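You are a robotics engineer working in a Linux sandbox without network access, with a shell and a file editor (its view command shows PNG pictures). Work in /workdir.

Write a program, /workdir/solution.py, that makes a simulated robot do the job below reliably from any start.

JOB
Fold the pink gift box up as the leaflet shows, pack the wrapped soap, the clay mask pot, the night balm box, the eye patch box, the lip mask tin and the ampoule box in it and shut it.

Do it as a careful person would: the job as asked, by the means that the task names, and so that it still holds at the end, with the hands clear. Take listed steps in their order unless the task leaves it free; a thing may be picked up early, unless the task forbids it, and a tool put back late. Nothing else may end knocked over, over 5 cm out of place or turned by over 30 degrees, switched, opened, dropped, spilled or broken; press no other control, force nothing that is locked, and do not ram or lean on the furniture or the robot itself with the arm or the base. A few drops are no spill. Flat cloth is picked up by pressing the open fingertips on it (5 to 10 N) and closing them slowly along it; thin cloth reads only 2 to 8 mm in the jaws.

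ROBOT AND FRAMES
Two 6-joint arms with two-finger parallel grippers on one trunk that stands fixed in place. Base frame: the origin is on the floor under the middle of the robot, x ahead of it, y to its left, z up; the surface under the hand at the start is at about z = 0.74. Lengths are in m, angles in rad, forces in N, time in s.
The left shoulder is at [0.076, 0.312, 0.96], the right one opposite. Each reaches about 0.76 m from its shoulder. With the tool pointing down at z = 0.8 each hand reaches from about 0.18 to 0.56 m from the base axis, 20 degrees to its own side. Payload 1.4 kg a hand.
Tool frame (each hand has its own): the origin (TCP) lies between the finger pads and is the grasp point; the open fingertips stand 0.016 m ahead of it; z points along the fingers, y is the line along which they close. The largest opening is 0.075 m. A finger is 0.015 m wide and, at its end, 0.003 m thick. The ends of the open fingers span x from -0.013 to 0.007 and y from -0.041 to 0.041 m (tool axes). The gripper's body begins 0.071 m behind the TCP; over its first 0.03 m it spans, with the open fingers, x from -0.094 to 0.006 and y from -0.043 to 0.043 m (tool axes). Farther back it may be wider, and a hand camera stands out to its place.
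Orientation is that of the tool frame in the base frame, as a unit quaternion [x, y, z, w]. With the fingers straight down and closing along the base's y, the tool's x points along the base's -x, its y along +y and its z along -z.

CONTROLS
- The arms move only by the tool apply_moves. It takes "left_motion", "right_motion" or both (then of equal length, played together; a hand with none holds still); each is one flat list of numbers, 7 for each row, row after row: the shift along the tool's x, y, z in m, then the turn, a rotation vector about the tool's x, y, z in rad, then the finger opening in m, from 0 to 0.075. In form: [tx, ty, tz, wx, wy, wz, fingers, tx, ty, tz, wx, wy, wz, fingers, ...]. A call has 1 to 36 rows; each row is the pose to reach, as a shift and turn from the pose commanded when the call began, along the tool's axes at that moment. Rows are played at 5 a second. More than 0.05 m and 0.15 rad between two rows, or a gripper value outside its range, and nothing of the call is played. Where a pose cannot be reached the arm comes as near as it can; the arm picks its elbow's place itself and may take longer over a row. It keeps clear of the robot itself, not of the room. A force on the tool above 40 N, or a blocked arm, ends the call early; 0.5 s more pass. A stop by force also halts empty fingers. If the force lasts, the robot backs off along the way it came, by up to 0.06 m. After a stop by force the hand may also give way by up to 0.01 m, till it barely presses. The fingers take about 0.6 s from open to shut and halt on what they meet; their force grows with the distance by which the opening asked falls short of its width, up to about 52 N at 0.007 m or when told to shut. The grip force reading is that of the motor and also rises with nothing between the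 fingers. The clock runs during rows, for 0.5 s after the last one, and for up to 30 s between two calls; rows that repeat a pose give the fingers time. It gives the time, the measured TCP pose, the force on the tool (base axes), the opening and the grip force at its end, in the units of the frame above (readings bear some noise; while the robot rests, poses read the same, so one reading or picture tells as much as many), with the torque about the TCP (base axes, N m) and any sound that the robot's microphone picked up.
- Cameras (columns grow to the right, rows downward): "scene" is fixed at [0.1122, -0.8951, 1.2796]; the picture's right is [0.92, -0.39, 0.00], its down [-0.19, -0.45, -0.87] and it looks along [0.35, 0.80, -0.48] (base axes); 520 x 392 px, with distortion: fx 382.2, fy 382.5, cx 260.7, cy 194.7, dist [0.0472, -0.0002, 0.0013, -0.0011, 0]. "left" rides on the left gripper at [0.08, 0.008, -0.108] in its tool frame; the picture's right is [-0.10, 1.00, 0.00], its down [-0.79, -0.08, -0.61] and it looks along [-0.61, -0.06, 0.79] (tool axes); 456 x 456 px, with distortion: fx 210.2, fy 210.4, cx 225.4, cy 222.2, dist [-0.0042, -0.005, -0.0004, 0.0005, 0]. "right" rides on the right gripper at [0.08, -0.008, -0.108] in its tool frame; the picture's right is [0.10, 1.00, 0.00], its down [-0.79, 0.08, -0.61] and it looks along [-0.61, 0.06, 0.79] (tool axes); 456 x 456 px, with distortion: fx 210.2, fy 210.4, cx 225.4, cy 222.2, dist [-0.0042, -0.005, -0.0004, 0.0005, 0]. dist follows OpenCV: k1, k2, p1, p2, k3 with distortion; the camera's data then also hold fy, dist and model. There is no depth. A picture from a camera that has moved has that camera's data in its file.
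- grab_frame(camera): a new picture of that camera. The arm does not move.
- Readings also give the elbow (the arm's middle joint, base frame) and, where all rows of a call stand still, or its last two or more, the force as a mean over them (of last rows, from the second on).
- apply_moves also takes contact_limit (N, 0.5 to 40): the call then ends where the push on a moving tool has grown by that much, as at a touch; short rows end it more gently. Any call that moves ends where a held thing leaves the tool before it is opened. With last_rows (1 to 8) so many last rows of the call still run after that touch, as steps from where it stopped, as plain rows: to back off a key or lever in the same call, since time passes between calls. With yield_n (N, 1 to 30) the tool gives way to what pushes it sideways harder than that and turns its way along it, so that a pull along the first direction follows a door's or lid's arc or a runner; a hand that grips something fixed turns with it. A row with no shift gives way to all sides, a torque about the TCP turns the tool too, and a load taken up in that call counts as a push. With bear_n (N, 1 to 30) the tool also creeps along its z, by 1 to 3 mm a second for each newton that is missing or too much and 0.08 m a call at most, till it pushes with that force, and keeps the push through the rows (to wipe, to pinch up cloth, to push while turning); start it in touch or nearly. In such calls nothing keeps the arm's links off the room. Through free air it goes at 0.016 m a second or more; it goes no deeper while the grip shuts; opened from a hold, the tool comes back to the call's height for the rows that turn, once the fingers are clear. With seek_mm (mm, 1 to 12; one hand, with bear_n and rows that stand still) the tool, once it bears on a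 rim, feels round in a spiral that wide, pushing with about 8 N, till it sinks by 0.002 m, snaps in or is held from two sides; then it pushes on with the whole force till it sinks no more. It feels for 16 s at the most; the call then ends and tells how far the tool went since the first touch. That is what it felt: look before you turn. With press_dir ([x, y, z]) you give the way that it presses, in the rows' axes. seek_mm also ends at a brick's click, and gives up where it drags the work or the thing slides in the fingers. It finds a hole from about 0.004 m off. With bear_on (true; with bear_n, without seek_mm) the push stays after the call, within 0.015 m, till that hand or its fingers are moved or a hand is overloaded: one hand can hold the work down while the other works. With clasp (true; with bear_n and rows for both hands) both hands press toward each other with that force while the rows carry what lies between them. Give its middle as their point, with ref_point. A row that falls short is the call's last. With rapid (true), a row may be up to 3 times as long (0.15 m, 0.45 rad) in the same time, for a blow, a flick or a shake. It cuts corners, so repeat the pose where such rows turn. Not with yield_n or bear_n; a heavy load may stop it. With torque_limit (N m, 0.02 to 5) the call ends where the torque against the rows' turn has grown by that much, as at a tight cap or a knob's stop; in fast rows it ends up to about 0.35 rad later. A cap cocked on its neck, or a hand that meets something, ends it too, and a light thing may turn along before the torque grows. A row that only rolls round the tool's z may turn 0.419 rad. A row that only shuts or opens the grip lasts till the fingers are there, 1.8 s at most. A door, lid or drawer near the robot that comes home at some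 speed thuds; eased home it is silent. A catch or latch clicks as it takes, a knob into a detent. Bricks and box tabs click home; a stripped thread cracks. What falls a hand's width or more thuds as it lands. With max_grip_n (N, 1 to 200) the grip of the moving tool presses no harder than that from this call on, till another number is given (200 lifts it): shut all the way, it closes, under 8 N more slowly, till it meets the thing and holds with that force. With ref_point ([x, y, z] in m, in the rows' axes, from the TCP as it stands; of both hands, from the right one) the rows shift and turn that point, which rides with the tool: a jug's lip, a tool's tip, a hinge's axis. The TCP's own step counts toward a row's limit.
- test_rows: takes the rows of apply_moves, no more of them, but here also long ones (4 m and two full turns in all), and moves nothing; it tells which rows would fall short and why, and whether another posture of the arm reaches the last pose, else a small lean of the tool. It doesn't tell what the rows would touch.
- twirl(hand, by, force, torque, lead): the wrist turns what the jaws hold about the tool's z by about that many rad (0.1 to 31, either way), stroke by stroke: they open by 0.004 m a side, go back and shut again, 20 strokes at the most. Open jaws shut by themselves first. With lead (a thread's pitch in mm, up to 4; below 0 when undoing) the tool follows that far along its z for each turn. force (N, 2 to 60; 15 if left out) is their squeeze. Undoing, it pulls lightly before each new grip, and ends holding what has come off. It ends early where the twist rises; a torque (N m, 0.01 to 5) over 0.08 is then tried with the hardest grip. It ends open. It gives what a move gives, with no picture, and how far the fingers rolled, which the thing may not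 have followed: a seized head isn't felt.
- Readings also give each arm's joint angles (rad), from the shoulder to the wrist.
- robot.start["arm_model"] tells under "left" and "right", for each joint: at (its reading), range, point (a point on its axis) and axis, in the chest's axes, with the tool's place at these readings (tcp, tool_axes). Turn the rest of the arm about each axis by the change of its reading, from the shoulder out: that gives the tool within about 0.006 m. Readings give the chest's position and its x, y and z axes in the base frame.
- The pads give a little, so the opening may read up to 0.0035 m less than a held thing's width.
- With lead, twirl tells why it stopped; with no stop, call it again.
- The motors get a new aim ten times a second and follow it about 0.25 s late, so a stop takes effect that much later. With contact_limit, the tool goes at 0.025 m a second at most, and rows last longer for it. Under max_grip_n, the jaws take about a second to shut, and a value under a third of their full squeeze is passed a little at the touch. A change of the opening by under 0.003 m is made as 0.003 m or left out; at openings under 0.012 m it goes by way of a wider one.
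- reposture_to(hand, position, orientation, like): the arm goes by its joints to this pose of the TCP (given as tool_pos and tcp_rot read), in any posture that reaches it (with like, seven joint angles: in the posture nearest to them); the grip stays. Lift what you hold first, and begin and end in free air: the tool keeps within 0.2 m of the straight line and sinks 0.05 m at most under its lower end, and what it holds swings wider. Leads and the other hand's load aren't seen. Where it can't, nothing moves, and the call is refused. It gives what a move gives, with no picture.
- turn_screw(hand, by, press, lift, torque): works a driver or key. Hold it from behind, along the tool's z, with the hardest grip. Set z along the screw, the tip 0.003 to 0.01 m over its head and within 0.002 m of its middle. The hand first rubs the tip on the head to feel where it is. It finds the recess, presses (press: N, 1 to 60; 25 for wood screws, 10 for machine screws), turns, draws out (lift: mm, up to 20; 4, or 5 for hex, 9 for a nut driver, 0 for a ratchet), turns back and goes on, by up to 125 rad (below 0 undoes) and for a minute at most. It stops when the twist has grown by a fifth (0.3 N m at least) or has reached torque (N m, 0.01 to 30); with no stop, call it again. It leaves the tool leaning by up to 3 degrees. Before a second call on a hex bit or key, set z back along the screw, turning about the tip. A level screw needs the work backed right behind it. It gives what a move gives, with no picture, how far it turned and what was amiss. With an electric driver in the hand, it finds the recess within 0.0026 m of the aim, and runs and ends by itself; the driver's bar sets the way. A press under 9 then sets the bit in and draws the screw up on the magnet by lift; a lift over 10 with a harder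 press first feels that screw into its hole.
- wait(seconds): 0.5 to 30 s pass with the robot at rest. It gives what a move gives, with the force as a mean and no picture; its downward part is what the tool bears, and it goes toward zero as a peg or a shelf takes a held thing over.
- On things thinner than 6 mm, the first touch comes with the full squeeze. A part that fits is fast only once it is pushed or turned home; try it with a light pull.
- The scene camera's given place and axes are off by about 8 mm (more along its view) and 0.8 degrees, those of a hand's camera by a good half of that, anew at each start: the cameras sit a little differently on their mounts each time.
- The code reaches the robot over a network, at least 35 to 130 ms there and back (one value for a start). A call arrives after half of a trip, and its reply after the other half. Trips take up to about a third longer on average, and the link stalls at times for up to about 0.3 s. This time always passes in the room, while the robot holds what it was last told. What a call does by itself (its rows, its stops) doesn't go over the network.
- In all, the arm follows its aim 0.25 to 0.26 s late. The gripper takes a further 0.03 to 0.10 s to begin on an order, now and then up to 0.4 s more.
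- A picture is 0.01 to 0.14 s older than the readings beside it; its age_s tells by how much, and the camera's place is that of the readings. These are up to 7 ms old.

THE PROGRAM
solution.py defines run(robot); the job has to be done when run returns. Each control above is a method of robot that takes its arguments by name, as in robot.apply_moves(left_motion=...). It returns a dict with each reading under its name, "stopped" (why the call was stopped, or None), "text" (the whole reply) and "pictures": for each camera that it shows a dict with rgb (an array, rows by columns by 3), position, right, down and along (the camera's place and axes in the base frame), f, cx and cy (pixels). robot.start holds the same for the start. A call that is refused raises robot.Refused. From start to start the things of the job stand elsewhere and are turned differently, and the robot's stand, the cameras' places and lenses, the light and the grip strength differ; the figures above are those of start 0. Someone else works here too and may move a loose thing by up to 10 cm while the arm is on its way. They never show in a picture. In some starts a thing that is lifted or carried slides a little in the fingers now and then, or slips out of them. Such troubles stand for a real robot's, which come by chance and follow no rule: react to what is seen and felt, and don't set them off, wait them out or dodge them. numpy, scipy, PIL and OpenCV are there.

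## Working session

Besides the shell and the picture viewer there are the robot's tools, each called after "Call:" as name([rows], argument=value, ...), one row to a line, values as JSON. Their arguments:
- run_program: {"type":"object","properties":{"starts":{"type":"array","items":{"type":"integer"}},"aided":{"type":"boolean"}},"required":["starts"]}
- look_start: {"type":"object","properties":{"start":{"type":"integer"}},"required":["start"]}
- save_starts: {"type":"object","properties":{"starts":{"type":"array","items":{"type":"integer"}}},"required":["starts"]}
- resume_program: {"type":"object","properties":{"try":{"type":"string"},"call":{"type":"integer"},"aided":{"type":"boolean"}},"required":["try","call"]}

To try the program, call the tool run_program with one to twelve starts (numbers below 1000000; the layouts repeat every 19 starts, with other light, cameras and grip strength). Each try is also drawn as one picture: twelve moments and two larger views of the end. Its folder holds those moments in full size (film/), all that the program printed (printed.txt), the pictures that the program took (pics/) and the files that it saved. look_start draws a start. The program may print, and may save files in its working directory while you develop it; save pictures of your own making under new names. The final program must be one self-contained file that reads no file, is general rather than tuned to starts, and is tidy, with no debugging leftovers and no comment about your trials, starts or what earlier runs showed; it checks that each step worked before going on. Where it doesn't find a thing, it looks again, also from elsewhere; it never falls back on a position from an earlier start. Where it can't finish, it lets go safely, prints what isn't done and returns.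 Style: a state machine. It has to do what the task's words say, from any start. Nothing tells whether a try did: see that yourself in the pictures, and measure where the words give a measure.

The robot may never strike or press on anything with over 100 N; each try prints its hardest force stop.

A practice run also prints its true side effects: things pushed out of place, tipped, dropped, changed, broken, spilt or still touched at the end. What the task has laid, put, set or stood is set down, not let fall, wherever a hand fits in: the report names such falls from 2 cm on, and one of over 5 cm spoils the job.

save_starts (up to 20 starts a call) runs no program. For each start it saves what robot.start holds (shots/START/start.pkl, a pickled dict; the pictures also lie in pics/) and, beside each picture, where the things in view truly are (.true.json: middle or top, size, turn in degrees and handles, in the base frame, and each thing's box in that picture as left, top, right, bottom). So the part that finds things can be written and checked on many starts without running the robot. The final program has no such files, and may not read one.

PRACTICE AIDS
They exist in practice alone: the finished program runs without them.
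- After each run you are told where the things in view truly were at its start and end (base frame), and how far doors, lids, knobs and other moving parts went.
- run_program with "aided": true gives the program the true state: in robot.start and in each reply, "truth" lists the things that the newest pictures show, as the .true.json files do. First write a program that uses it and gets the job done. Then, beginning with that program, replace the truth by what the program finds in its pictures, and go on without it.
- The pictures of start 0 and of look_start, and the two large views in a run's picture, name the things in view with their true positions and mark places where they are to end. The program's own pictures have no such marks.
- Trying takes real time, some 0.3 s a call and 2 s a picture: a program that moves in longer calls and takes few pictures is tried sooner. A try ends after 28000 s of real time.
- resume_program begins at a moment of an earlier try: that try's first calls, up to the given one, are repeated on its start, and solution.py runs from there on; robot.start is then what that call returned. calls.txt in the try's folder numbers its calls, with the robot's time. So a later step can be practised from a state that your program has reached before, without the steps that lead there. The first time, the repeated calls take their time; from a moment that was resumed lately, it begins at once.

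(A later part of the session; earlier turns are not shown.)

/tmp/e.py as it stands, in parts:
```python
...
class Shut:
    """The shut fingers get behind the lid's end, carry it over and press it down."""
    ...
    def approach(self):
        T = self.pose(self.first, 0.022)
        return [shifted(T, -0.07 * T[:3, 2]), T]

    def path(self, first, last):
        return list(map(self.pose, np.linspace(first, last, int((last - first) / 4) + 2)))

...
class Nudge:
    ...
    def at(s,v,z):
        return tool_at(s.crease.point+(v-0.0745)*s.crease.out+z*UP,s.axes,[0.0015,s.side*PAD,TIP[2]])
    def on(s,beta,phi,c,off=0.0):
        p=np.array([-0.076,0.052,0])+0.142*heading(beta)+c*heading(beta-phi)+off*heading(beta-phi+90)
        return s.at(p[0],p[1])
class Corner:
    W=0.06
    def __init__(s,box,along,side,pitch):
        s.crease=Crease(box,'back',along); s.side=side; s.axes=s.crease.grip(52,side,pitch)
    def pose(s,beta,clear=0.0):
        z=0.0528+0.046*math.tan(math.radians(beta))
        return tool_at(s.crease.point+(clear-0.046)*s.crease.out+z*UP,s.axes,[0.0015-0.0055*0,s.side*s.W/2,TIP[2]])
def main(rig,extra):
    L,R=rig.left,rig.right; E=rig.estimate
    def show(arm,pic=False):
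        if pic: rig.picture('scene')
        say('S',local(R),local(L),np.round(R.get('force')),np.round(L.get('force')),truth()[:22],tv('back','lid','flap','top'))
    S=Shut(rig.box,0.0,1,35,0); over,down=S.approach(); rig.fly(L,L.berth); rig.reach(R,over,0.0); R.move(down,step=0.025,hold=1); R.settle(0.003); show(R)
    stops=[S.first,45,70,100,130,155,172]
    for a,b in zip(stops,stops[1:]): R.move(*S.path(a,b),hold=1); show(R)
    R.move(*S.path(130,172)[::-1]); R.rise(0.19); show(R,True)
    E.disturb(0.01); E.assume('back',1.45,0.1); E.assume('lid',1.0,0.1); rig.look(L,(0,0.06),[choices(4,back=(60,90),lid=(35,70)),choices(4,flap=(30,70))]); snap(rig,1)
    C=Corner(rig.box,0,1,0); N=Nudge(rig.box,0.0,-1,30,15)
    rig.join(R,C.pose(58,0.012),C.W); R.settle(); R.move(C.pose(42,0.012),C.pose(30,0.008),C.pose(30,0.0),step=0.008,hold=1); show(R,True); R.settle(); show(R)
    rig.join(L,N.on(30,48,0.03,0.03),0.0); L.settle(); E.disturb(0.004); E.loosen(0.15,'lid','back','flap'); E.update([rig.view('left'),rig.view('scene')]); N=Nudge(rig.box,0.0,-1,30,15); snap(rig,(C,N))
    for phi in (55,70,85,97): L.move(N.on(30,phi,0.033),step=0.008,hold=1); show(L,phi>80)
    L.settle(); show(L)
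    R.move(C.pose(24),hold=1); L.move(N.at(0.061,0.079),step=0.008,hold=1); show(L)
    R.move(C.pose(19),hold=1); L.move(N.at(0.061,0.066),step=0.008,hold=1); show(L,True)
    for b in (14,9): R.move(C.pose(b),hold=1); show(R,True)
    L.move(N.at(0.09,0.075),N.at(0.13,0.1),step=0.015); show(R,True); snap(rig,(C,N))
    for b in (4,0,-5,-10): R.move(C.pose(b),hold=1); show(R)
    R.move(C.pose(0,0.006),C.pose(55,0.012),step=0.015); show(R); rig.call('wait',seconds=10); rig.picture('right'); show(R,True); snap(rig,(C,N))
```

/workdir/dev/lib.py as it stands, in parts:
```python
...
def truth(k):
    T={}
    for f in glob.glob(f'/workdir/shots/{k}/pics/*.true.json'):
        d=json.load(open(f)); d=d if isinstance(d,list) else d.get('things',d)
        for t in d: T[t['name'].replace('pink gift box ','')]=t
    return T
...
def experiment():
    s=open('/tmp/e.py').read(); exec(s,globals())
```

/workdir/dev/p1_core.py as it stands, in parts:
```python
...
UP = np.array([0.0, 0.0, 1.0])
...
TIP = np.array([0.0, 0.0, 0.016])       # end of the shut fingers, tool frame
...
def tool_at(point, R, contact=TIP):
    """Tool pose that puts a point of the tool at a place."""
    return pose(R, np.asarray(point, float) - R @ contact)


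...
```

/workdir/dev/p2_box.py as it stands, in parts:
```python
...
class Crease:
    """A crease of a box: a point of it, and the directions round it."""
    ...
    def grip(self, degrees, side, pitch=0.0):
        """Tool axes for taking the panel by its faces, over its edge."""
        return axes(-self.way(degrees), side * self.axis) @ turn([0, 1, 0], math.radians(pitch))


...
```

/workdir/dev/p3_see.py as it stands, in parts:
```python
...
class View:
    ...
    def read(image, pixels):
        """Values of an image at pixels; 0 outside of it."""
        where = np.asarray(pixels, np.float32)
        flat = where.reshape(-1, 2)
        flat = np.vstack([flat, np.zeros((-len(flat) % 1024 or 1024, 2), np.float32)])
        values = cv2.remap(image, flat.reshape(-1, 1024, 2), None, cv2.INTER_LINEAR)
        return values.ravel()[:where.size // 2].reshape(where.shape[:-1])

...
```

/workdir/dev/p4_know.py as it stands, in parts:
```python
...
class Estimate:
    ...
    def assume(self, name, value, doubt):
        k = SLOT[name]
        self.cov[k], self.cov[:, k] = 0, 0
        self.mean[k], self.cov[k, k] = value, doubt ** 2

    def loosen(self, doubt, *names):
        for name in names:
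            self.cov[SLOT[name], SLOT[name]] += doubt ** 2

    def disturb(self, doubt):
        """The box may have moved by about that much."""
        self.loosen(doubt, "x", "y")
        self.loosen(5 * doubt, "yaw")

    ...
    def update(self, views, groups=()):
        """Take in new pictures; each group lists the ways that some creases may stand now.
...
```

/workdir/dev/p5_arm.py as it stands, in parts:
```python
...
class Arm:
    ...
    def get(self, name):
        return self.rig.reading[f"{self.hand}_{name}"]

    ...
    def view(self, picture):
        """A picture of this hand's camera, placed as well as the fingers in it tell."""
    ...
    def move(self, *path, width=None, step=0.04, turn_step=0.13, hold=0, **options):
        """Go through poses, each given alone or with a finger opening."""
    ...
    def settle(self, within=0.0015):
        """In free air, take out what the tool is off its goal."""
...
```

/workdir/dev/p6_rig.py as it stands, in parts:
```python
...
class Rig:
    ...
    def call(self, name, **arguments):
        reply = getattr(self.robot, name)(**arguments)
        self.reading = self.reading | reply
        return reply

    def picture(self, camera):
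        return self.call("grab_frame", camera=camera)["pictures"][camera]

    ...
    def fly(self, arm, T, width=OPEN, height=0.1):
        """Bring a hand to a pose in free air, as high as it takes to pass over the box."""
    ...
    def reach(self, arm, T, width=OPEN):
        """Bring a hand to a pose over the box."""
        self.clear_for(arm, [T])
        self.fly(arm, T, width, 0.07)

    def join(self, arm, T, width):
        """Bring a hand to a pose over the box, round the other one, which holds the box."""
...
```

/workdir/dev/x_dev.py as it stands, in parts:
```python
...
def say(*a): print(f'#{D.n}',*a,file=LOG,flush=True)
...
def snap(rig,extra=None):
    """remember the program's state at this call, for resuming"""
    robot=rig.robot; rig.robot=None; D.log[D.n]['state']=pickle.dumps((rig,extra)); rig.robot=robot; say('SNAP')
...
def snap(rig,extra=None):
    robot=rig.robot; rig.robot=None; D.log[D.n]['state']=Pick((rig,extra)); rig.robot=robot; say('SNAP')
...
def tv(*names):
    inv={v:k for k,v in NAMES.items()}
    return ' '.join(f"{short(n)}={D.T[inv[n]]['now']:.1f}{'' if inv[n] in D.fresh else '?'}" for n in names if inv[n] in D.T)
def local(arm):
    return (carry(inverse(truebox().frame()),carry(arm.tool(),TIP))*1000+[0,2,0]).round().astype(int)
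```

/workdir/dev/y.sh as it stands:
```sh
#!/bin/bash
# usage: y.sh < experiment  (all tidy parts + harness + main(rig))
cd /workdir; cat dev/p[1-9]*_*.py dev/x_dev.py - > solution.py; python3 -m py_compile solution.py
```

Call:
resume_program(try="065_start5", call=816, aided=true)

```text
start 5: the program ran to its end; ended at 1288 s after 19 calls; force stops 1, the hardest at 48 N; side effects: gift box flap is still touched; picture: runs/068_start5/film.png
truly, at the start (base frame, m): pink gift box middle [0.446, -0.199, 0.741], turned 176.0 degrees; wrapped soap middle [0.505, 0.244, 0.755], turned -86.0 degrees; pink gift box inside top [0.446, -0.2, 0.742], turned 176.0 degrees; clay mask pot middle [0.52, 0.155, 0.755], turned -69.0 degrees; night balm box middle [0.599, 0.169, 0.755], turned -87.0 degrees; eye patch box middle [0.426, 0.231, 0.754], turned -77.0 degrees; lip mask tin middle [0.441, 0.142, 0.753], turned -90.0 degrees; ampoule box middle [0.584, 0.257, 0.753], turned -78.0 degrees; pink gift box right front ear middle [0.332, -0.089, 0.741], turned to -0.0 degrees (shut 90.0, open 0.0); pink gift box right side middle [0.324, -0.19, 0.741], turned to 0.0 degrees (shut 90.0, open 0.0); goods tray middle [0.512, 0.2, 0.747], turned -81.0 degrees; pink gift box inner wall middle [0.458, -0.042, 0.741], turned to -0.0 degrees (shut 90.0, open 0.0); pink gift box wall top middle [0.456, -0.07, 0.741], turned to -0.0 degrees (shut 90.0, open 0.0); pink gift box front wall middle [0.453, -0.099, 0.741], turned to -0.0 degrees (shut 90.0, open 0.0); pink gift box right back ear middle [0.317, -0.29, 0.741], turned to 0.0 degrees (shut 90.0, open 0.0); pink gift box back wall middle [0.438, -0.299, 0.741], turned to -0.0 degrees (shut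 90.0, open 0.0)
truly, at the end (base frame, m): pink gift box middle [0.373, -0.054, 0.741], turned -175.0 degrees; wrapped soap middle [0.315, -0.082, 0.753], turned -83.0 degrees; pink gift box inside top [0.373, -0.055, 0.742], turned -175.0 degrees; clay mask pot middle [0.313, -0.03, 0.753], turned -72.0 degrees; night balm box middle [0.425, -0.016, 0.753], turned -175.0 degrees; eye patch box middle [0.434, -0.068, 0.752], turned -88.0 degrees; lip mask tin middle [0.373, -0.025, 0.751], turned 98.0 degrees; ampoule box middle [0.368, -0.088, 0.751], turned -85.0 degrees; pink gift box lid flap middle [0.379, -0.133, 0.871], turned to 104.1 degrees (shut 90.0, open 0.0); pink gift box wall top middle [0.366, 0.018, 0.793], turned to 84.5 degrees (shut 90.0, open 0.0); pink gift box lid middle [0.382, -0.166, 0.811], turned to 101.4 degrees (shut 90.0, open 0.0); pink gift box front wall middle [0.366, 0.02, 0.767], turned to 89.5 degrees (shut 90.0, open 0.0); pink gift box right lid wing middle [0.29, -0.154, 0.81], turned to 94.7 degrees (shut 90.0, open 0.0); pink gift box inner wall middle [0.367, 0.015, 0.768], turned to 94.6 degrees (shut 90.0, open 0.0); pink gift box right front ear middle [0.299, 0.012, 0.767], turned to 89.6 degrees (shut 90.0, open 0.0); pink gift box left lid wing middle [0.472, -0.138, 0.81], turned to 92.5 degrees (shut 90.0, open 0.0)
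truly, parts that move: pink gift box right front ear turns from 90 (shut) to 0 (open) degrees: -0 at the start, -0 to 89.6 on the way, 89.6 at the end; pink gift box right side turns from 90 (shut) to 0 (open) degrees: 0 at the start, 0 to 89 on the way, 89 at the end; pink gift box inner wall turns from 90 (shut) to 0 (open) degrees: -0 at the start, -0 to 94.6 on the way, 94.6 at the end; pink gift box wall top turns from 90 (shut) to 0 (open) degrees: -0 at the start, -0 to 84.6 on the way, 84.5 at the end; pink gift box front wall turns from 90 (shut) to 0 (open) degrees: -0 at the start, -0 to 89.5 on the way, 89.5 at the end; pink gift box right back ear turns from 90 (shut) to 0 (open) degrees: 0 at the start, 0 to 108.2 on the way, 108.2 at the end; pink gift box back wall turns from 90 (shut) to 0 (open) degrees: -0 at the start, -0 to 90.6 on the way, 65.6 at the end; pink gift box left back ear turns from 90 (shut) to 0 (open) degrees: 93.7 at the start, 93.7 to 93.7 on the way, 93.7 at the end
```

```bash
cd /workdir; grep -v " tip \[" runs/068_start5/log.txt | cut -c1-220
```

```text
#820 S [  -4 -269   43] [-74 445 199] [-5.  2.  2.] [ 3.  1. -0.] [373 -54 0 y5 t0] near back=21.2 lid=-1.2 flap=47.6 top=84.6?
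#821 S [  -3 -210  119] [-75 445 199] [ 0. -1. -2.] [3. 0. 1.] [373 -54 0 y5 t0] near back=43.7 lid=1.8 flap=47.9 top=84.6?
#822 S [  -4 -145  163] [-75 445 199] [ 5. -2. -0.] [4. 2. 1.] [373 -54 0 y5 t0] near back=64.9 lid=5.2 flap=47.9 top=84.6?
#823 S [ -4 -59 168] [-75 445 199] [4. 1. 1.] [ 3.  1. -0.] [373 -54 0 y5 t0] top= back=90.5 lid=9.7 flap=47.9 top=84.6
#824 S [ -5  -2 149] [-75 445 199] [-1. -1.  2.] [2. 1. 0.] [373 -54 0 y5 t0] fron back=90.6 lid=38.1 flap=47.9 top=84.6
#825 S [ -6  31 110] [-75 445 199] [ 1. -2.  3.] [ 2.  0. -0.] [373 -54 0 y5 t0] fron back=90.6? lid=62.2 flap=47.9 top=84.6
#826 S [-5 43 78] [-75 445 199] [-0. -1.  2.] [ 1.  0. -0.] [373 -54 0 y5 t0] fron back=90.6? lid=78.9 flap=47.9 top=84.6
#829 S [  2  -1 188] [-75 444 199] [ 0.  0. -2.] [2. 0. 1.] [373 -54 0 y5 t0] fron back=65.6 lid=50.8 flap=48.0 top=84.6
#832 LOOK BAD False 0.37 at 0.369 -0.055 5 err [-4.4  0.6 -0.1] near 89/89 far 92/89? front 88/90 top 85/85 inner 95/95 back 64/66? lid 54/51 flap 41/48 nw 96/94 fw 93/91 nfe 90/90? ffe 90/90? nbe 95/95? fbe 93/94? 1.0s
#832 SNAP
#835 STOP stopped in row 3 (right hand): the force on the tool passed its limit at 48 N (the readings are from after the
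#835 TROUBLE the right hand was stopped: stopped in row 3 (right hand): the force on the tool passed its limit at 48 N (the readings are from after the stop); the commanded pose is now the measured one
```

```bash
cd /workdir; python3 - <<'EOF'
s=open('/tmp/e.py').read()
i=s.index('class Corner:')
s=s[:i]+'''class Corner:
    def __init__(s,box,along,side,pitch):
        s.crease=Crease(box,'back',along); s.side=side; s.pitch=pitch
    def pose(s,beta,ahead=0.046,lean=38,width=0.06):
        z=0.0528+ahead*math.tan(math.radians(beta))
        return tool_at(s.crease.point-ahead*s.crease.out+z*UP,s.crease.grip(90-lean,s.side,s.pitch),[0.0015,s.side*width/2,TIP[2]]),width
def main(rig,extra):
    L,R=rig.left,rig.right; E=rig.estimate
    def show(arm,pic=False):
        if pic: rig.picture('scene')
        say('S',local(R),local(L),np.round(R.get('force')),np.round(L.get('force')),truth()[:22],tv('back','lid','flap','top'))
    S=Shut(rig.box,0.0,1,35,0); over,down=S.approach(); rig.fly(L,L.berth); rig.reach(R,over,0.0); R.move(down,step=0.025,hold=1); R.settle(0.003); show(R)
    R.move(*S.path(S.first,135),hold=1); show(R)
    C=Corner(rig.box,0,1,0); N=Nudge(rig.box,0.0,-1,30,15)
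    for p in ((34,0.092,30,0),(32,0.068,24,0),(30,0.046,24,0),(30,0.046,22,0.075),(30,0.046,38,0.075),(30,0.046,38,0.06)): R.move(C.pose(*p),step=0.012,hold=1); show(R)
    R.settle(); show(R,True)
    E.assume('back',math.pi/2,0.04); E.assume('lid',math.radians(60),0.08)
    rig.join(L,N.on(30,48,0.03,0.03),0.0); L.settle(); E.disturb(0.004); E.loosen(0.15,'flap'); E.update([rig.view('left'),rig.view('scene')]); N=Nudge(rig.box,0.0,-1,30,15); snap(rig,(C,N))
    for phi in (55,70,85,97): L.move(N.on(30,phi,0.033),step=0.008,hold=1); show(L,phi>80)
    L.settle(); show(L)
    R.move(C.pose(24),hold=1); L.move(N.at(0.061,0.079),step=0.008,hold=1); show(L)
    R.move(C.pose(19),hold=1); L.move(N.at(0.061,0.066),step=0.008,hold=1); show(L,True)
    for b in (14,9): R.move(C.pose(b),hold=1); show(R,True)
    L.move(N.at(0.09,0.075),N.at(0.13,0.1),step=0.015); show(R,True); snap(rig,(C,N))
    for b in (4,0,-5,-10): R.move(C.pose(b),hold=1); show(R)
    R.move(C.pose(0,width=0.07),C.pose(55,width=0.07),step=0.015); show(R); rig.call('wait',seconds=10); rig.picture('right'); show(R,True); snap(rig,(C,N))
'''
open('/tmp/e.py','w').write(s)
EOF
dev/y.sh < /tmp/e.py
```

```text
(no output)
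```

Call:
resume_program(try="065_start5", call=816, aided=true)

```text
start 5: the program ran to its end; ended at 1314 s after 43 calls; force stops 0; side effects: none; picture: runs/069_start5/film.png
truly, at the start (base frame, m): pink gift box middle [0.446, -0.199, 0.741], turned 176.0 degrees; wrapped soap middle [0.505, 0.244, 0.755], turned -86.0 degrees; pink gift box inside top [0.446, -0.2, 0.742], turned 176.0 degrees; clay mask pot middle [0.52, 0.155, 0.755], turned -69.0 degrees; night balm box middle [0.599, 0.169, 0.755], turned -87.0 degrees; eye patch box middle [0.426, 0.231, 0.754], turned -77.0 degrees; lip mask tin middle [0.441, 0.142, 0.753], turned -90.0 degrees; ampoule box middle [0.584, 0.257, 0.753], turned -78.0 degrees; pink gift box right front ear middle [0.332, -0.089, 0.741], turned to -0.0 degrees (shut 90.0, open 0.0); pink gift box right side middle [0.324, -0.19, 0.741], turned to 0.0 degrees (shut 90.0, open 0.0); goods tray middle [0.512, 0.2, 0.747], turned -81.0 degrees; pink gift box inner wall middle [0.458, -0.042, 0.741], turned to -0.0 degrees (shut 90.0, open 0.0); pink gift box wall top middle [0.456, -0.07, 0.741], turned to -0.0 degrees (shut 90.0, open 0.0); pink gift box front wall middle [0.453, -0.099, 0.741], turned to -0.0 degrees (shut 90.0, open 0.0); pink gift box right back ear middle [0.317, -0.29, 0.741], turned to 0.0 degrees (shut 90.0, open 0.0); pink gift box back wall middle [0.438, -0.299, 0.741], turned to -0.0 degrees (shut 90.0, open 0.0)
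truly, at the end (base frame, m): pink gift box middle [0.371, -0.048, 0.741], turned -175.0 degrees; clay mask pot middle [0.312, -0.023, 0.753], turned -72.0 degrees; night balm box middle [0.424, -0.01, 0.753], turned -175.0 degrees; lip mask tin middle [0.372, -0.018, 0.751], turned 98.0 degrees; pink gift box lid middle [0.372, -0.053, 0.793], turned to 92.5 degrees (shut 90.0, open 0.0); pink gift box wall top middle [0.365, 0.025, 0.793], turned to 84.5 degrees (shut 90.0, open 0.0); pink gift box back wall middle [0.377, -0.123, 0.767], turned to 87.7 degrees (shut 90.0, open 0.0); pink gift box front wall middle [0.365, 0.027, 0.767], turned to 89.5 degrees (shut 90.0, open 0.0); pink gift box inner wall middle [0.365, 0.022, 0.768], turned to 94.6 degrees (shut 90.0, open 0.0); pink gift box lid flap middle [0.365, 0.018, 0.77], turned to 87.3 degrees (shut 90.0, open 0.0); pink gift box right back ear middle [0.309, -0.126, 0.767], turned to 89.6 degrees (shut 90.0, open 0.0); pink gift box right front ear middle [0.298, 0.019, 0.767], turned to 89.6 degrees (shut 90.0, open 0.0); pink gift box right lid wing middle [0.28, -0.058, 0.772], turned to 93.2 degrees (shut 90.0, open 0.0); pink gift box right side middle [0.275, -0.056, 0.767], turned to 89.2 degrees (shut 90.0, open 0.0); pink gift box left side middle [0.467, -0.04, 0.767], turned to 89.2 degrees (shut 90.0, open 0.0); goods tray middle [0.513, 0.2, 0.747], turned -81.0 degrees
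truly, parts that move: pink gift box right front ear turns from 90 (shut) to 0 (open) degrees: -0 at the start, -0 to 89.6 on the way, 89.6 at the end; pink gift box right side turns from 90 (shut) to 0 (open) degrees: 0 at the start, 0 to 89.2 on the way, 89.2 at the end; pink gift box inner wall turns from 90 (shut) to 0 (open) degrees: -0 at the start, -0 to 94.6 on the way, 94.6 at the end; pink gift box wall top turns from 90 (shut) to 0 (open) degrees: -0 at the start, -0 to 84.6 on the way, 84.5 at the end; pink gift box front wall turns from 90 (shut) to 0 (open) degrees: -0 at the start, -0 to 89.5 on the way, 89.5 at the end; pink gift box right back ear turns from 90 (shut) to 0 (open) degrees: 0 at the start, 0 to 95 on the way, 89.6 at the end; pink gift box back wall turns from 90 (shut) to 0 (open) degrees: -0 at the start, -0 to 90.6 on the way, 87.7 at the end; pink gift box left back ear turns from 90 (shut) to 0 (open) degrees: 93.7 at the start, 89.3 to 93.7 on the way, 89.6 at the end
```

```bash
cd /workdir; grep -v " tip \[" runs/069_start5/log.txt | cut -c1-220
```

```text
#820 S [  -4 -269   42] [-74 445 200] [-5.  2.  2.] [3. 1. 0.] [373 -54 0 y5 t0] near back=21.2 lid=-1.2 flap=47.6 top=84.6?
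#821 S [ -5   6 143] [-74 445 200] [-1. -2.  2.] [ 2.  0. -0.] [373 -54 0 y5 t0] fron back=90.6 lid=42.8 flap=47.9 top=84.6
#822 S [ -4  20 121] [-74 445 200] [-6. -2.  2.] [ 2. -0.  1.] [373 -54 0 y5 t0] fron back=90.6? lid=54.9 flap=47.9 top=84.6
#823 S [ -1  -1 103] [-74 445 200] [-0.  1.  2.] [ 1. -0. -0.] [373 -54 0 y5 t0] fron back=90.5 lid=57.5 flap=47.8 top=84.6
#824 S [ -4 -25  86] [-74 445 200] [-0.  1.  3.] [2. 1. 1.] [373 -54 0 y5 t0] top= back=90.5 lid=58.7 flap=47.6 top=84.6
#825 S [ -5 -68  71] [-66 436 200] [-4. -1.  2.] [2. 1. 0.] [372 -44 0 y6 t0] near back=89.3 lid=56.1 flap=47.6? top=84.6?
#826 S [ -6 -69  59] [-66 436 200] [-0. -1.  3.] [2. 0. 0.] [372 -44 0 y6 t0] near back=90.6 lid=52.8 flap=47.6? top=84.6?
#827 S [ -4 -65  62] [-73 432 200] [ 5. -2. -1.] [ 2.  0. -0.] [371 -41 0 y5 t0] near back=90.6 lid=52.5 flap=47.6? top=84.6?
#829 S [ -4 -65  62] [-66 432 200] [-1. -1. -1.] [2. 1. 1.] [371 -40 0 y6 t0] near back=90.6 lid=52.2 flap=47.6? top=84.6?
#833 LOOK good True 0.45 at 0.365 -0.046 5 err [-6.1 -3.6 -1.2] near 89/89? far 92/89? front 89/90? top 85/85 inner 95/95? back 90/91 lid 54/52 flap 45/47 nw 96/94 fw 93/91 nfe 90/90? ffe 90/90? nbe 95/95 fbe 93/94 0.1s
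#833 SNAP
#834 S [ -3 -64  63] [ -4  77 109] [-0. -1. -0.] [-1. -0.  4.] [371 -40 0 y6 t0] fron back=86.8 lid=63.4 flap=63.4 top=84.6
#835 S [ -3 -64  63] [ -5  74 101] [ 0. -0. -1.] [-4.  2.  2.] [371 -40 0 y6 t0] fron back=85.5 lid=66.7 flap=70.0 top=84.6
#837 S [ -2 -63  63] [-6 69 96] [-0. -1. -1.] [-3.  2.  3.] [371 -41 0 y5 t0] fron back=85.3 lid=67.3 flap=83.2 top=84.6
#839 S [ -2 -58  63] [-6 69 92] [-1. -2. -2.] [-7.  4.  2.] [371 -46 0 y5 t0] fron back=85.5 lid=68.4 flap=86.1 top=84.5
#840 S [ -2 -58  63] [-5 66 92] [-0. -0. -0.] [-7.  4.  2.] [371 -46 0 y5 t0] fron back=85.4 lid=67.9 flap=90.2 top=84.5
#842 S [ -1 -57  59] [-5 67 80] [ 0. -1.  2.] [-1.  2.  2.] [371 -47 0 y5 t0] fron back=85.9 lid=71.9 flap=95.6 top=84.5
#845 S [ -1 -56  55] [-5 69 66] [ 0. -1.  2.] [0. 1. 3.] [371 -48 0 y5 t0] fron back=86.5 lid=76.5 flap=97.9 top=84.5
#847 S [ -1 -57  50] [-4 69 66] [ 0. -0.  3.] [-1.  2.  3.] [371 -48 0 y5 t0] fron back=86.5 lid=76.6 flap=97.4 top=84.5
#849 S [ -1 -56  48] [-4 69 66] [ 0. -1.  6.] [-1.  2.  2.] [371 -48 0 y5 t0] fron back=86.5 lid=76.9 flap=97.3 top=84.5
#851 S [ -1 -56  47] [  0 133  95] [ 0. -2.  4.] [ 5. -2. -2.] [371 -48 0 y5 t0] fron back=86.6 lid=77.7 flap=93.9 top=84.5
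#851 SNAP
#852 S [ -1 -56  43] [  0 133  95] [ 0. -2.  4.] [ 4. -2. -1.] [371 -48 0 y5 t0] fron back=87.1 lid=81.1 flap=93.9 top=84.5
#853 S [ -1 -55  41] [ -1 133  95] [ 0. -2.  4.] [ 5. -2. -2.] [371 -48 0 y5 t0] fron back=87.3 lid=84.1 flap=93.0 top=84.5
#854 S [ -1 -55  36] [ -1 133  95] [-0. -1.  4.] [ 5. -2. -2.] [371 -48 0 y5 t0] fron back=87.6 lid=89.6 flap=89.8 top=84.5
#855 S [ -1 -55  34] [ -1 133  96] [-1. -1.  6.] [ 4. -2. -2.] [371 -48 0 y5 t0] fron back=87.7 lid=92.3 flap=87.5 top=84.5
#856 S [  2 -58  98] [ -1 133  96] [ 0.  0. -2.] [ 4. -2. -1.] [371 -48 0 y5 t0] fron back=87.7 lid=92.5 flap=87.3 top=84.5
#859 S [  1 -58  99] [ -1 133  96] [ 0. -0. -2.] [ 3. -1. -1.] [371 -48 0 y5 t0] near back=87.7 lid=92.5 flap=87.3 top=84.5
#859 SNAP
```

View /workdir/runs/069_start5/film.png

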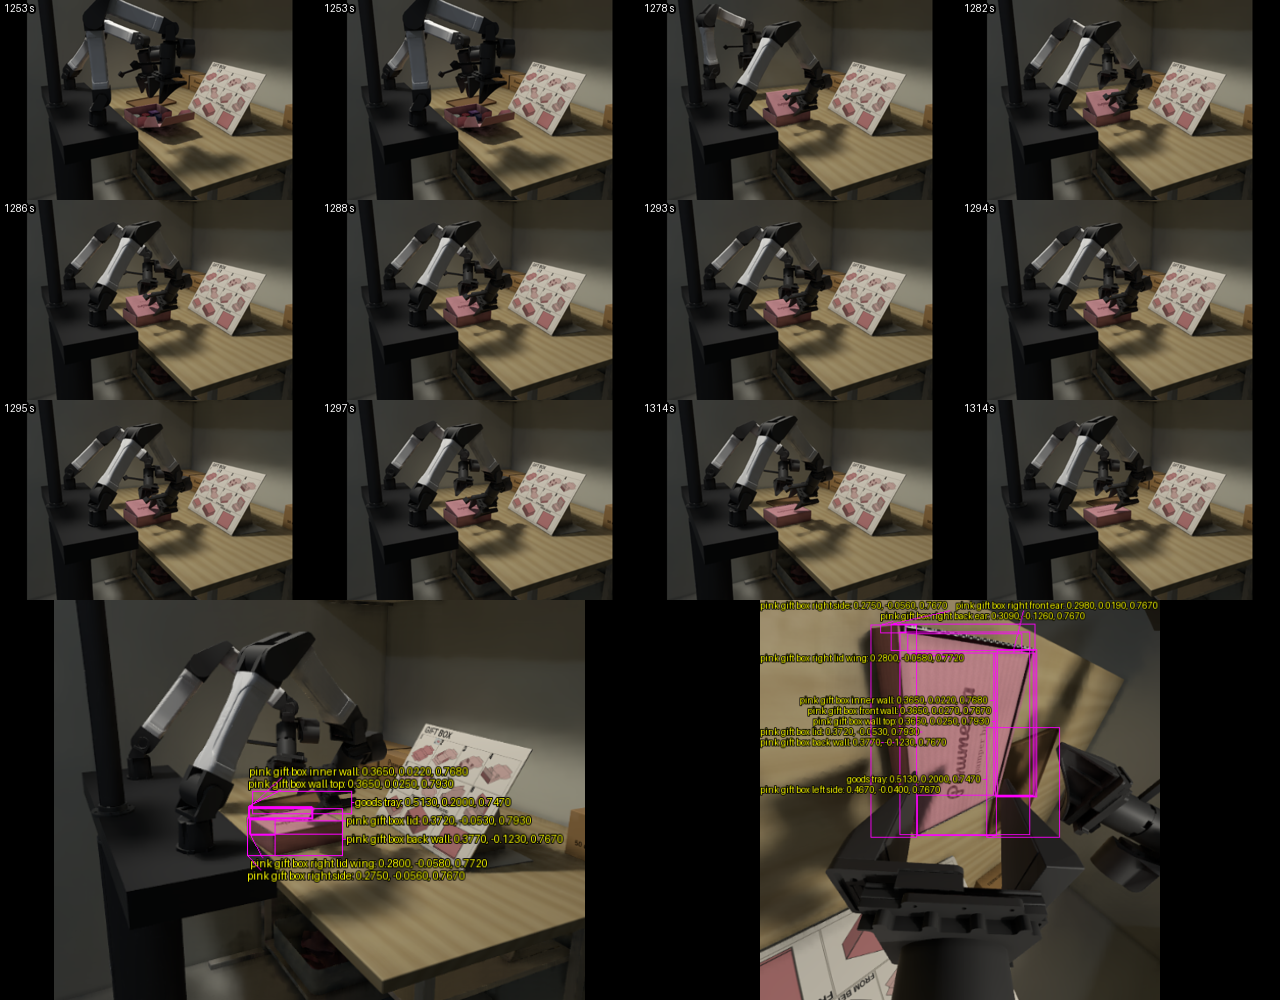

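```bash
cd /workdir; cp /tmp/e.py dev/keep_e069.py
```

```text
(no output)
```

```bash
cd /workdir; for r in 047 051; do echo "== $r"; awk '/^RESUME/,0' runs/${r}_start5/solution.py | awk '/^def main/,0' | cut -c1-260; grep -v " tip \[" runs/${r}_start5/log.txt | cut -c1-170; done
```

```text
== 047
def main(rig,extra):
    def show(arm): say('S',local(arm),f"w {arm.get('gripper_width')*1000:.0f}/{arm.width*1000:.0f} g {arm.get('grip_force'):.0f}",np.round(arm.get('force')),tv('front','top','inner','near','far','near front ear','far front ear'))
    pins=lambda: rig.holds([('floor',-0.055)])
    if extra!=2:
        arm=held_stroke(rig,'inner',lambda box,side,lean,pitch:Scoop(Crease(box,'inner',side*(0.012+0.0005*pitch)),raised(rig,'inner'),168,side,lean,pitch),kinds_of((15,7),(0,12,-12,24,-24)),pins())
        rig.estimate.disturb(0.01); rig.estimate.loosen(0.1,'top')
        rig.look(arm,(0,0.08),[choices(4,inner=(10,110))])
        snap(rig,1)
        arm=held_stroke(rig,'inner',Lift,kinds_of((25,15),(0,12,-12,24,-24)),pins())
        rig.estimate.disturb(0.01); rig.estimate.loosen(0.1,'top','near','far')
        rig.look(arm,(0,0.08),[choices(6,front=(0,60),inner=(50,100))])
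        if rig.estimate.angle('front')<20: return
    way,hold=rig.station([Way(arm,Tuck(rig.model,*k).poses(),c,kind=k) for k,c in kinds_of((45,),(0,12,-12,24,-24)).items() for arm in rig.arms.values()],pins(),[[0,0,0]])
    if extra!=2: snap(rig,2)
    rig.pin(hold,16); arm=way.arm; S=Tuck(rig.box,*way.kind); say(way.kind)
    R=S.approach(); rig.join(arm,*R[0]); arm.move(R[1],step=0.02,hold=1); arm.settle(0.002); show(arm)
    arm.move(*S.raising(0.005),hold=1); show(arm)
    for off in (0.005,0.003,0.001,-0.001):
        for b in (85,100,115,130,145,160,180):
            arm.move(S.tucking(b,off),step=0.008,max_grip_n=20); show(arm)
            if arm.get('gripper_width')>arm.width+0.009: break
        else: break
        arm.move(S.tucking(90,off),S.tucking(70,off),step=0.008); show(arm)
    else: return
    arm.move(width=0,hold=3,max_grip_n=40); show(arm)
    snap(rig,3)
    for k in range(3):
        arm.move(shifted(arm.goal,-0.004*UP),hold=1); show(arm)
    arm.move(width=arm.get('gripper_width')+0.03,hold=2,max_grip_n=200); show(arm)
    arm.move(shifted(arm.goal,0.06*UP)); show(arm)
    rig.unpin(hold)
    rig.face(rig.right,carry(rig.box.frame(),[0,0.05,0])); rig.picture('right'); snap(rig,1)
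#327 LOOK BAD True 0.48 at 0.403 -0.207 -2 err [-2.1  2.3  0. ] near 89/80 far 88/77 top 0/9? inner 99/88 nfe 78/79 ffe 80/79? nbe 77/79 fbe 78/78 0.7s
#327 SNAP
#343 LOOK good True 0.47 at 0.382 -0.158 -0 err [ 2.9 -1.  -0.4] near 81/80 far 78/77 top 8/9 inner 89/87 nfe 79/78 ffe 80/78 nbe 79/79 fbe 78/78? 0.2s
#362 LOOK good True 0.46 at 0.376 -0.156 -0 err [-3.4  0.5 -0.3] near 81/79 far 82/77? front 29/31 top 7/6 inner 65/66 nfe 79/79 ffe 79/79? nbe 78/79 fbe 78/78 1.2s
#362 SNAP
#369 (-1, 45, 0)
#371 S [-13 114  39] w 75/75 g 0 [-1.  0.  3.] front=31.1 top=5.6 inner=66.2 near=79.1? far=77.2? nfe=78.7 ffe=79.0
#372 S [-13  57  71] w 75/75 g 0 [-4.  6.  3.] front=81.6 top=5.6 inner=66.2 near=79.1? far=77.2? nfe=87.6 ffe=87.4
#373 S [-11  59  55] w 52/39 g 1 [-4.  2.  3.] front=86.7 top=6.6 inner=74.7 near=79.1? far=77.2? nfe=89.8 ffe=92.3
#374 S [-13  67  51] w 40/40 g 1 [ 4. -2. -2.] front=84.4 top=8.0 inner=85.3 near=79.1? far=77.2? nfe=88.6 ffe=88.6
#375 S [-13  62  52] w 36/39 g 0 [-6.  4.  2.] front=90.3 top=8.0 inner=82.5 near=79.1? far=77.2? nfe=90.6 ffe=90.6
#376 S [-13  61  49] w 36/36 g 0 [-4.  6.  5.] front=90.6 top=8.4 inner=87.8 near=79.1? far=77.2? nfe=90.9 ffe=90.9
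#377 S [-13  62  46] w 32/31 g 4 [-4.  7.  8.] front=90.5 top=7.7 inner=97.3 near=79.1? far=77.2? nfe=90.5 ffe=90.5
#378 S [-13  65  43] w 27/26 g 10 [ 0.  4. 14.] front=89.9 top=9.3 inner=107.1 near=79.1? far=77.2? nfe=89.6 ffe=89.6
#379 S [-13  67  41] w 22/19 g 14 [ 2.  6. 18.] front=89.9 top=13.1 inner=112.2 near=79.1? far=77.2? nfe=89.6 ffe=89.6
#380 S [-13  69  39] w 18/11 g 15 [ 4.  2. 16.] front=89.8 top=19.7 inner=116.2 near=79.1? far=77.2? nfe=89.6 ffe=89.6
#381 S [-13  70  38] w 15/0 g 18 [-2.  4. 15.] front=89.7 top=29.6 inner=119.0 near=79.1? far=77.2? nfe=89.6 ffe=89.6
#382 S [-19  70  47] w 40/40 g 0 [ 4. -3. -4.] front=77.8 top=14.2 inner=93.1 near=79.1? far=77.2? nfe=88.4 ffe=88.4
#383 S [-16  61  50] w 39/39 g 0 [-6.  6.  2.] front=90.0 top=13.1 inner=83.4 near=79.1? far=77.2? nfe=89.6 ffe=89.7
#384 S [-16  64  44] w 26/36 g 1 [-6.  8.  3.] front=90.5 top=17.0 inner=101.8 near=79.1? far=77.2? nfe=90.4 ffe=90.5
#385 S [-16  62  41] w 31/31 g 0 [-5.  6.  2.] front=90.4 top=15.1 inner=103.0 near=79.1? far=77.2? nfe=90.2 ffe=90.4
#386 S [-16  65  36] w 25/26 g 1 [-6.  6.  3.] front=90.5 top=18.2 inner=117.4 near=79.1? far=77.2? nfe=90.4 ffe=90.6
#387 S [-16  67  34] w 19/19 g 3 [-4.  7.  7.] front=90.0 top=23.1 inner=124.2 near=79.1? far=77.2? nfe=89.7 ffe=89.7
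#388 S [-15  70  32] w 13/11 g 12 [-5.  6.  8.] front=90.4 top=31.6 inner=128.9 near=79.1? far=77.2? nfe=89.9 ffe=89.9
#389 S [-15  74  31] w 5/0 g 40 [-4.  5.  7.] front=90.6 top=50.2 inner=128.7 near=79.1? far=77.2? nfe=90.0 ffe=90.0
#390 S [-15  75  31] w 5/0 g 40 [-4.  6.  7.] front=90.5 top=52.0 inner=127.4 near=79.1? far=77.2? nfe=89.9 ffe=89.9
#390 SNAP
#391 S [-15  75  30] w 5/0 g 40 [ 3. -2. 12.] front=90.5 top=52.5 inner=126.9 near=79.1? far=77.2? nfe=90.0 ffe=90.0
#392 S [-15  75  29] w 5/0 g 40 [ 4. -3. 17.] front=90.5 top=52.6 inner=126.8 near=79.1? far=77.2? nfe=90.0 ffe=90.0
#393 S [-16  75  28] w 5/0 g 40 [ 4. -2. 22.] front=90.5 top=52.7 inner=126.7 near=79.1? far=77.2? nfe=90.0 ffe=90.0
#394 S [-15  73  32] w 35/35 g 0 [ 2. -3.  1.] front=88.7 top=34.7 inner=113.3 near=79.1? far=77.2? nfe=89.5 ffe=89.5
#395 S [-13  74  75] w 35/35 g 0 [-1.  2.  1.] front=51.6 top=27.1 inner=83.4 near=79.1? far=77.2? nfe=86.4 ffe=84.5
#402 SNAP
== 051
def main(rig,extra):
    def show(arm): say('S',local(arm),f"w {rig.left.get('gripper_width')*1000:.1f} g {rig.left.get('grip_force'):.0f}",np.round(arm.get('force')),np.round(rig.left.get('force')),tv('front','top','inner','near','far','near front ear','far front ear'))
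    L,R=rig.left,rig.right; side=-1
    best=None
    for ul,pitch in itertools.product((-0.06,-0.03,0.03,0.06),(0,25,-25,40,-40)):
        C=Crease(rig.box,'front',ul); TL=tool_at(C.point-0.0024*C.out+0.024*UP,C.grip(90,side,pitch))
        if not L.reaches(TL,0.005): continue
        PS=[];K=[]
        for u in (-0.075,-0.05,0.05,0.075):
            if abs(u-ul)<0.06: continue
            for d,t in itertools.product(range(0,360,15),TIPS):
                PS.append(tool_at(carry(rig.box.frame(),[u,0.0715,0.056]),upright(d,*t))); K.append((u,d,t))
        PS=np.array(PS); g=arms_apart(L.kin.balls([TL]),R.kin.balls(PS[:,None]))
        sc=np.where(R.reaches(PS,0.005),np.minimum(g,0.03)-0.0004*np.array([math.hypot(*k[2]) for k in K])-0.0002*abs(pitch),-9); k=np.argmax(sc)
        if best is None or sc[k]>best[0]: best=(sc[k],g[k],ul,pitch,K[k],TL,PS[k])
    say(best[:5]); TL,TR=best[5:]
    L.move(width=0.014,hold=1,max_grip_n=200); L.move(TL,step=0.015,hold=1); L.settle(0.002); L.move(width=0,hold=3,max_grip_n=10); show(L)
    R.lift_off(); R.move(shifted(R.goal,0.09*UP)); say(R.gap(R.route(shifted(TR,0.04*UP))),R.kin.solve(TR),R.joints()); rig.join(R,shifted(TR,0.04*UP),0.0); R.move(shifted(TR,0.008*UP),hold=1); R.settle(); show(R)
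    snap(rig,1)
    pt=carry(TR,TIP)
    for F in (5,10,15,20,25,30,35):
        R.move(R.pressing(TR,pt,F*UP),step=0.005,hold=2); show(R)
    L.move(width=0.012,hold=2,max_grip_n=200); show(R)
    L.move(width=0.0,hold=3,max_grip_n=10); show(R)
    R.lift_off(); show(R)
    L.move(width=0.04,hold=2,max_grip_n=200); show(L)
    L.move(shifted(L.goal,0.06*UP)); show(L)
    snap(rig,1)
#390 (np.float64(0.024999999999999998), np.float64(0.037731737297259406), -0.06, -25, (0.05, 105, (0, 0)))
#395 S [-64  75  25] w 5.9 g 13 [-2.  2. -1.] [-2.  2. -1.] front=90.5 top=53.3 inner=126.1 near=88.2 far=88.2 nfe=90.0 ffe=89.6?
#397 -0.06864004483545438 [0.429 0.691 1.576 0.875 1.571 1.738] [ 0.054  0.23   2.117  0.653  0.932 -1.197]
#401 S [44 73 63] w 5.9 g 12 [-5. -2.  1.] [-1.  0. -1.] front=90.5 top=54.0 inner=125.4 near=88.3 far=88.2 nfe=90.0 ffe=90.0
#401 SNAP
#402 S [43 72 56] w 5.9 g 13 [ 3.  0. 12.] [-0.  0. -1.] front=90.5 top=54.4 inner=125.1 near=88.3 far=88.3 nfe=90.0 ffe=90.0
#403 S [43 72 55] w 5.9 g 13 [-1. -1. 16.] [-0.  0. -3.] front=90.5 top=54.7 inner=124.8 near=88.3 far=88.3 nfe=90.0 ffe=90.0
#404 S [43 71 54] w 5.9 g 12 [-1.  1. 22.] [-1.  1. -5.] front=90.5 top=55.1 inner=124.4 near=88.3 far=88.3 nfe=90.0 ffe=90.0
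#405 S [41 69 51] w 5.9 g 12 [-2.  1. 26.] [ 0.  0. -6.] front=90.5 top=55.5 inner=124.0 near=88.3 far=88.3 nfe=90.0 ffe=90.0
#406 S [40 69 48] w 5.9 g 12 [ 1.  1. 28.] [-0.  0. -6.] front=90.4 top=55.8 inner=123.7 near=88.3 far=88.3 nfe=90.0 ffe=90.0
#407 S [39 68 46] w 5.9 g 12 [ 2.  1. 32.] [ 0. -0. -8.] front=90.4 top=57.1 inner=122.5 near=88.3 far=88.3 nfe=90.0 ffe=90.0
#408 S [39 66 45] w 6.2 g 14 [-3. -1. 35.] [ 0.  0. -4.] front=90.4 top=67.3 inner=112.7 near=88.6 far=88.6 nfe=90.0 ffe=90.0
#409 SOUND click, click
#409 S [39 65 44] w 12.0 g 0 [-2.  0. 34.] [-0. -0. -0.] front=90.5 top=87.4 inner=91.8 near=89.2 far=89.2 nfe=90.0 ffe=90.0
#410 S [39 65 44] w 6.2 g 11 [-2.  0. 34.] [1. 0. 0.] front=90.5 top=88.1 inner=92.4 near=89.2 far=89.2 nfe=90.0 ffe=90.0
#411 S [39 69 55] w 6.2 g 12 [-1. -0. -2.] [-0.  0.  0.] front=90.4 top=88.1 inner=92.4 near=89.2 far=89.2 nfe=90.0 ffe=90.0
#412 S [-63  75  24] w 40.3 g 0 [-0.  0.  0.] [-0.  0.  0.] front=89.5 top=86.4 inner=92.8 near=89.2 far=89.2 nfe=89.6 ffe=89.6
#413 S [-60  70  85] w 40.3 g 0 [ 0. -1. -2.] [ 0. -1. -2.] front=89.5 top=86.4 inner=92.8 near=89.2 far=89.2 nfe=89.6 ffe=89.6
#413 SNAP
```

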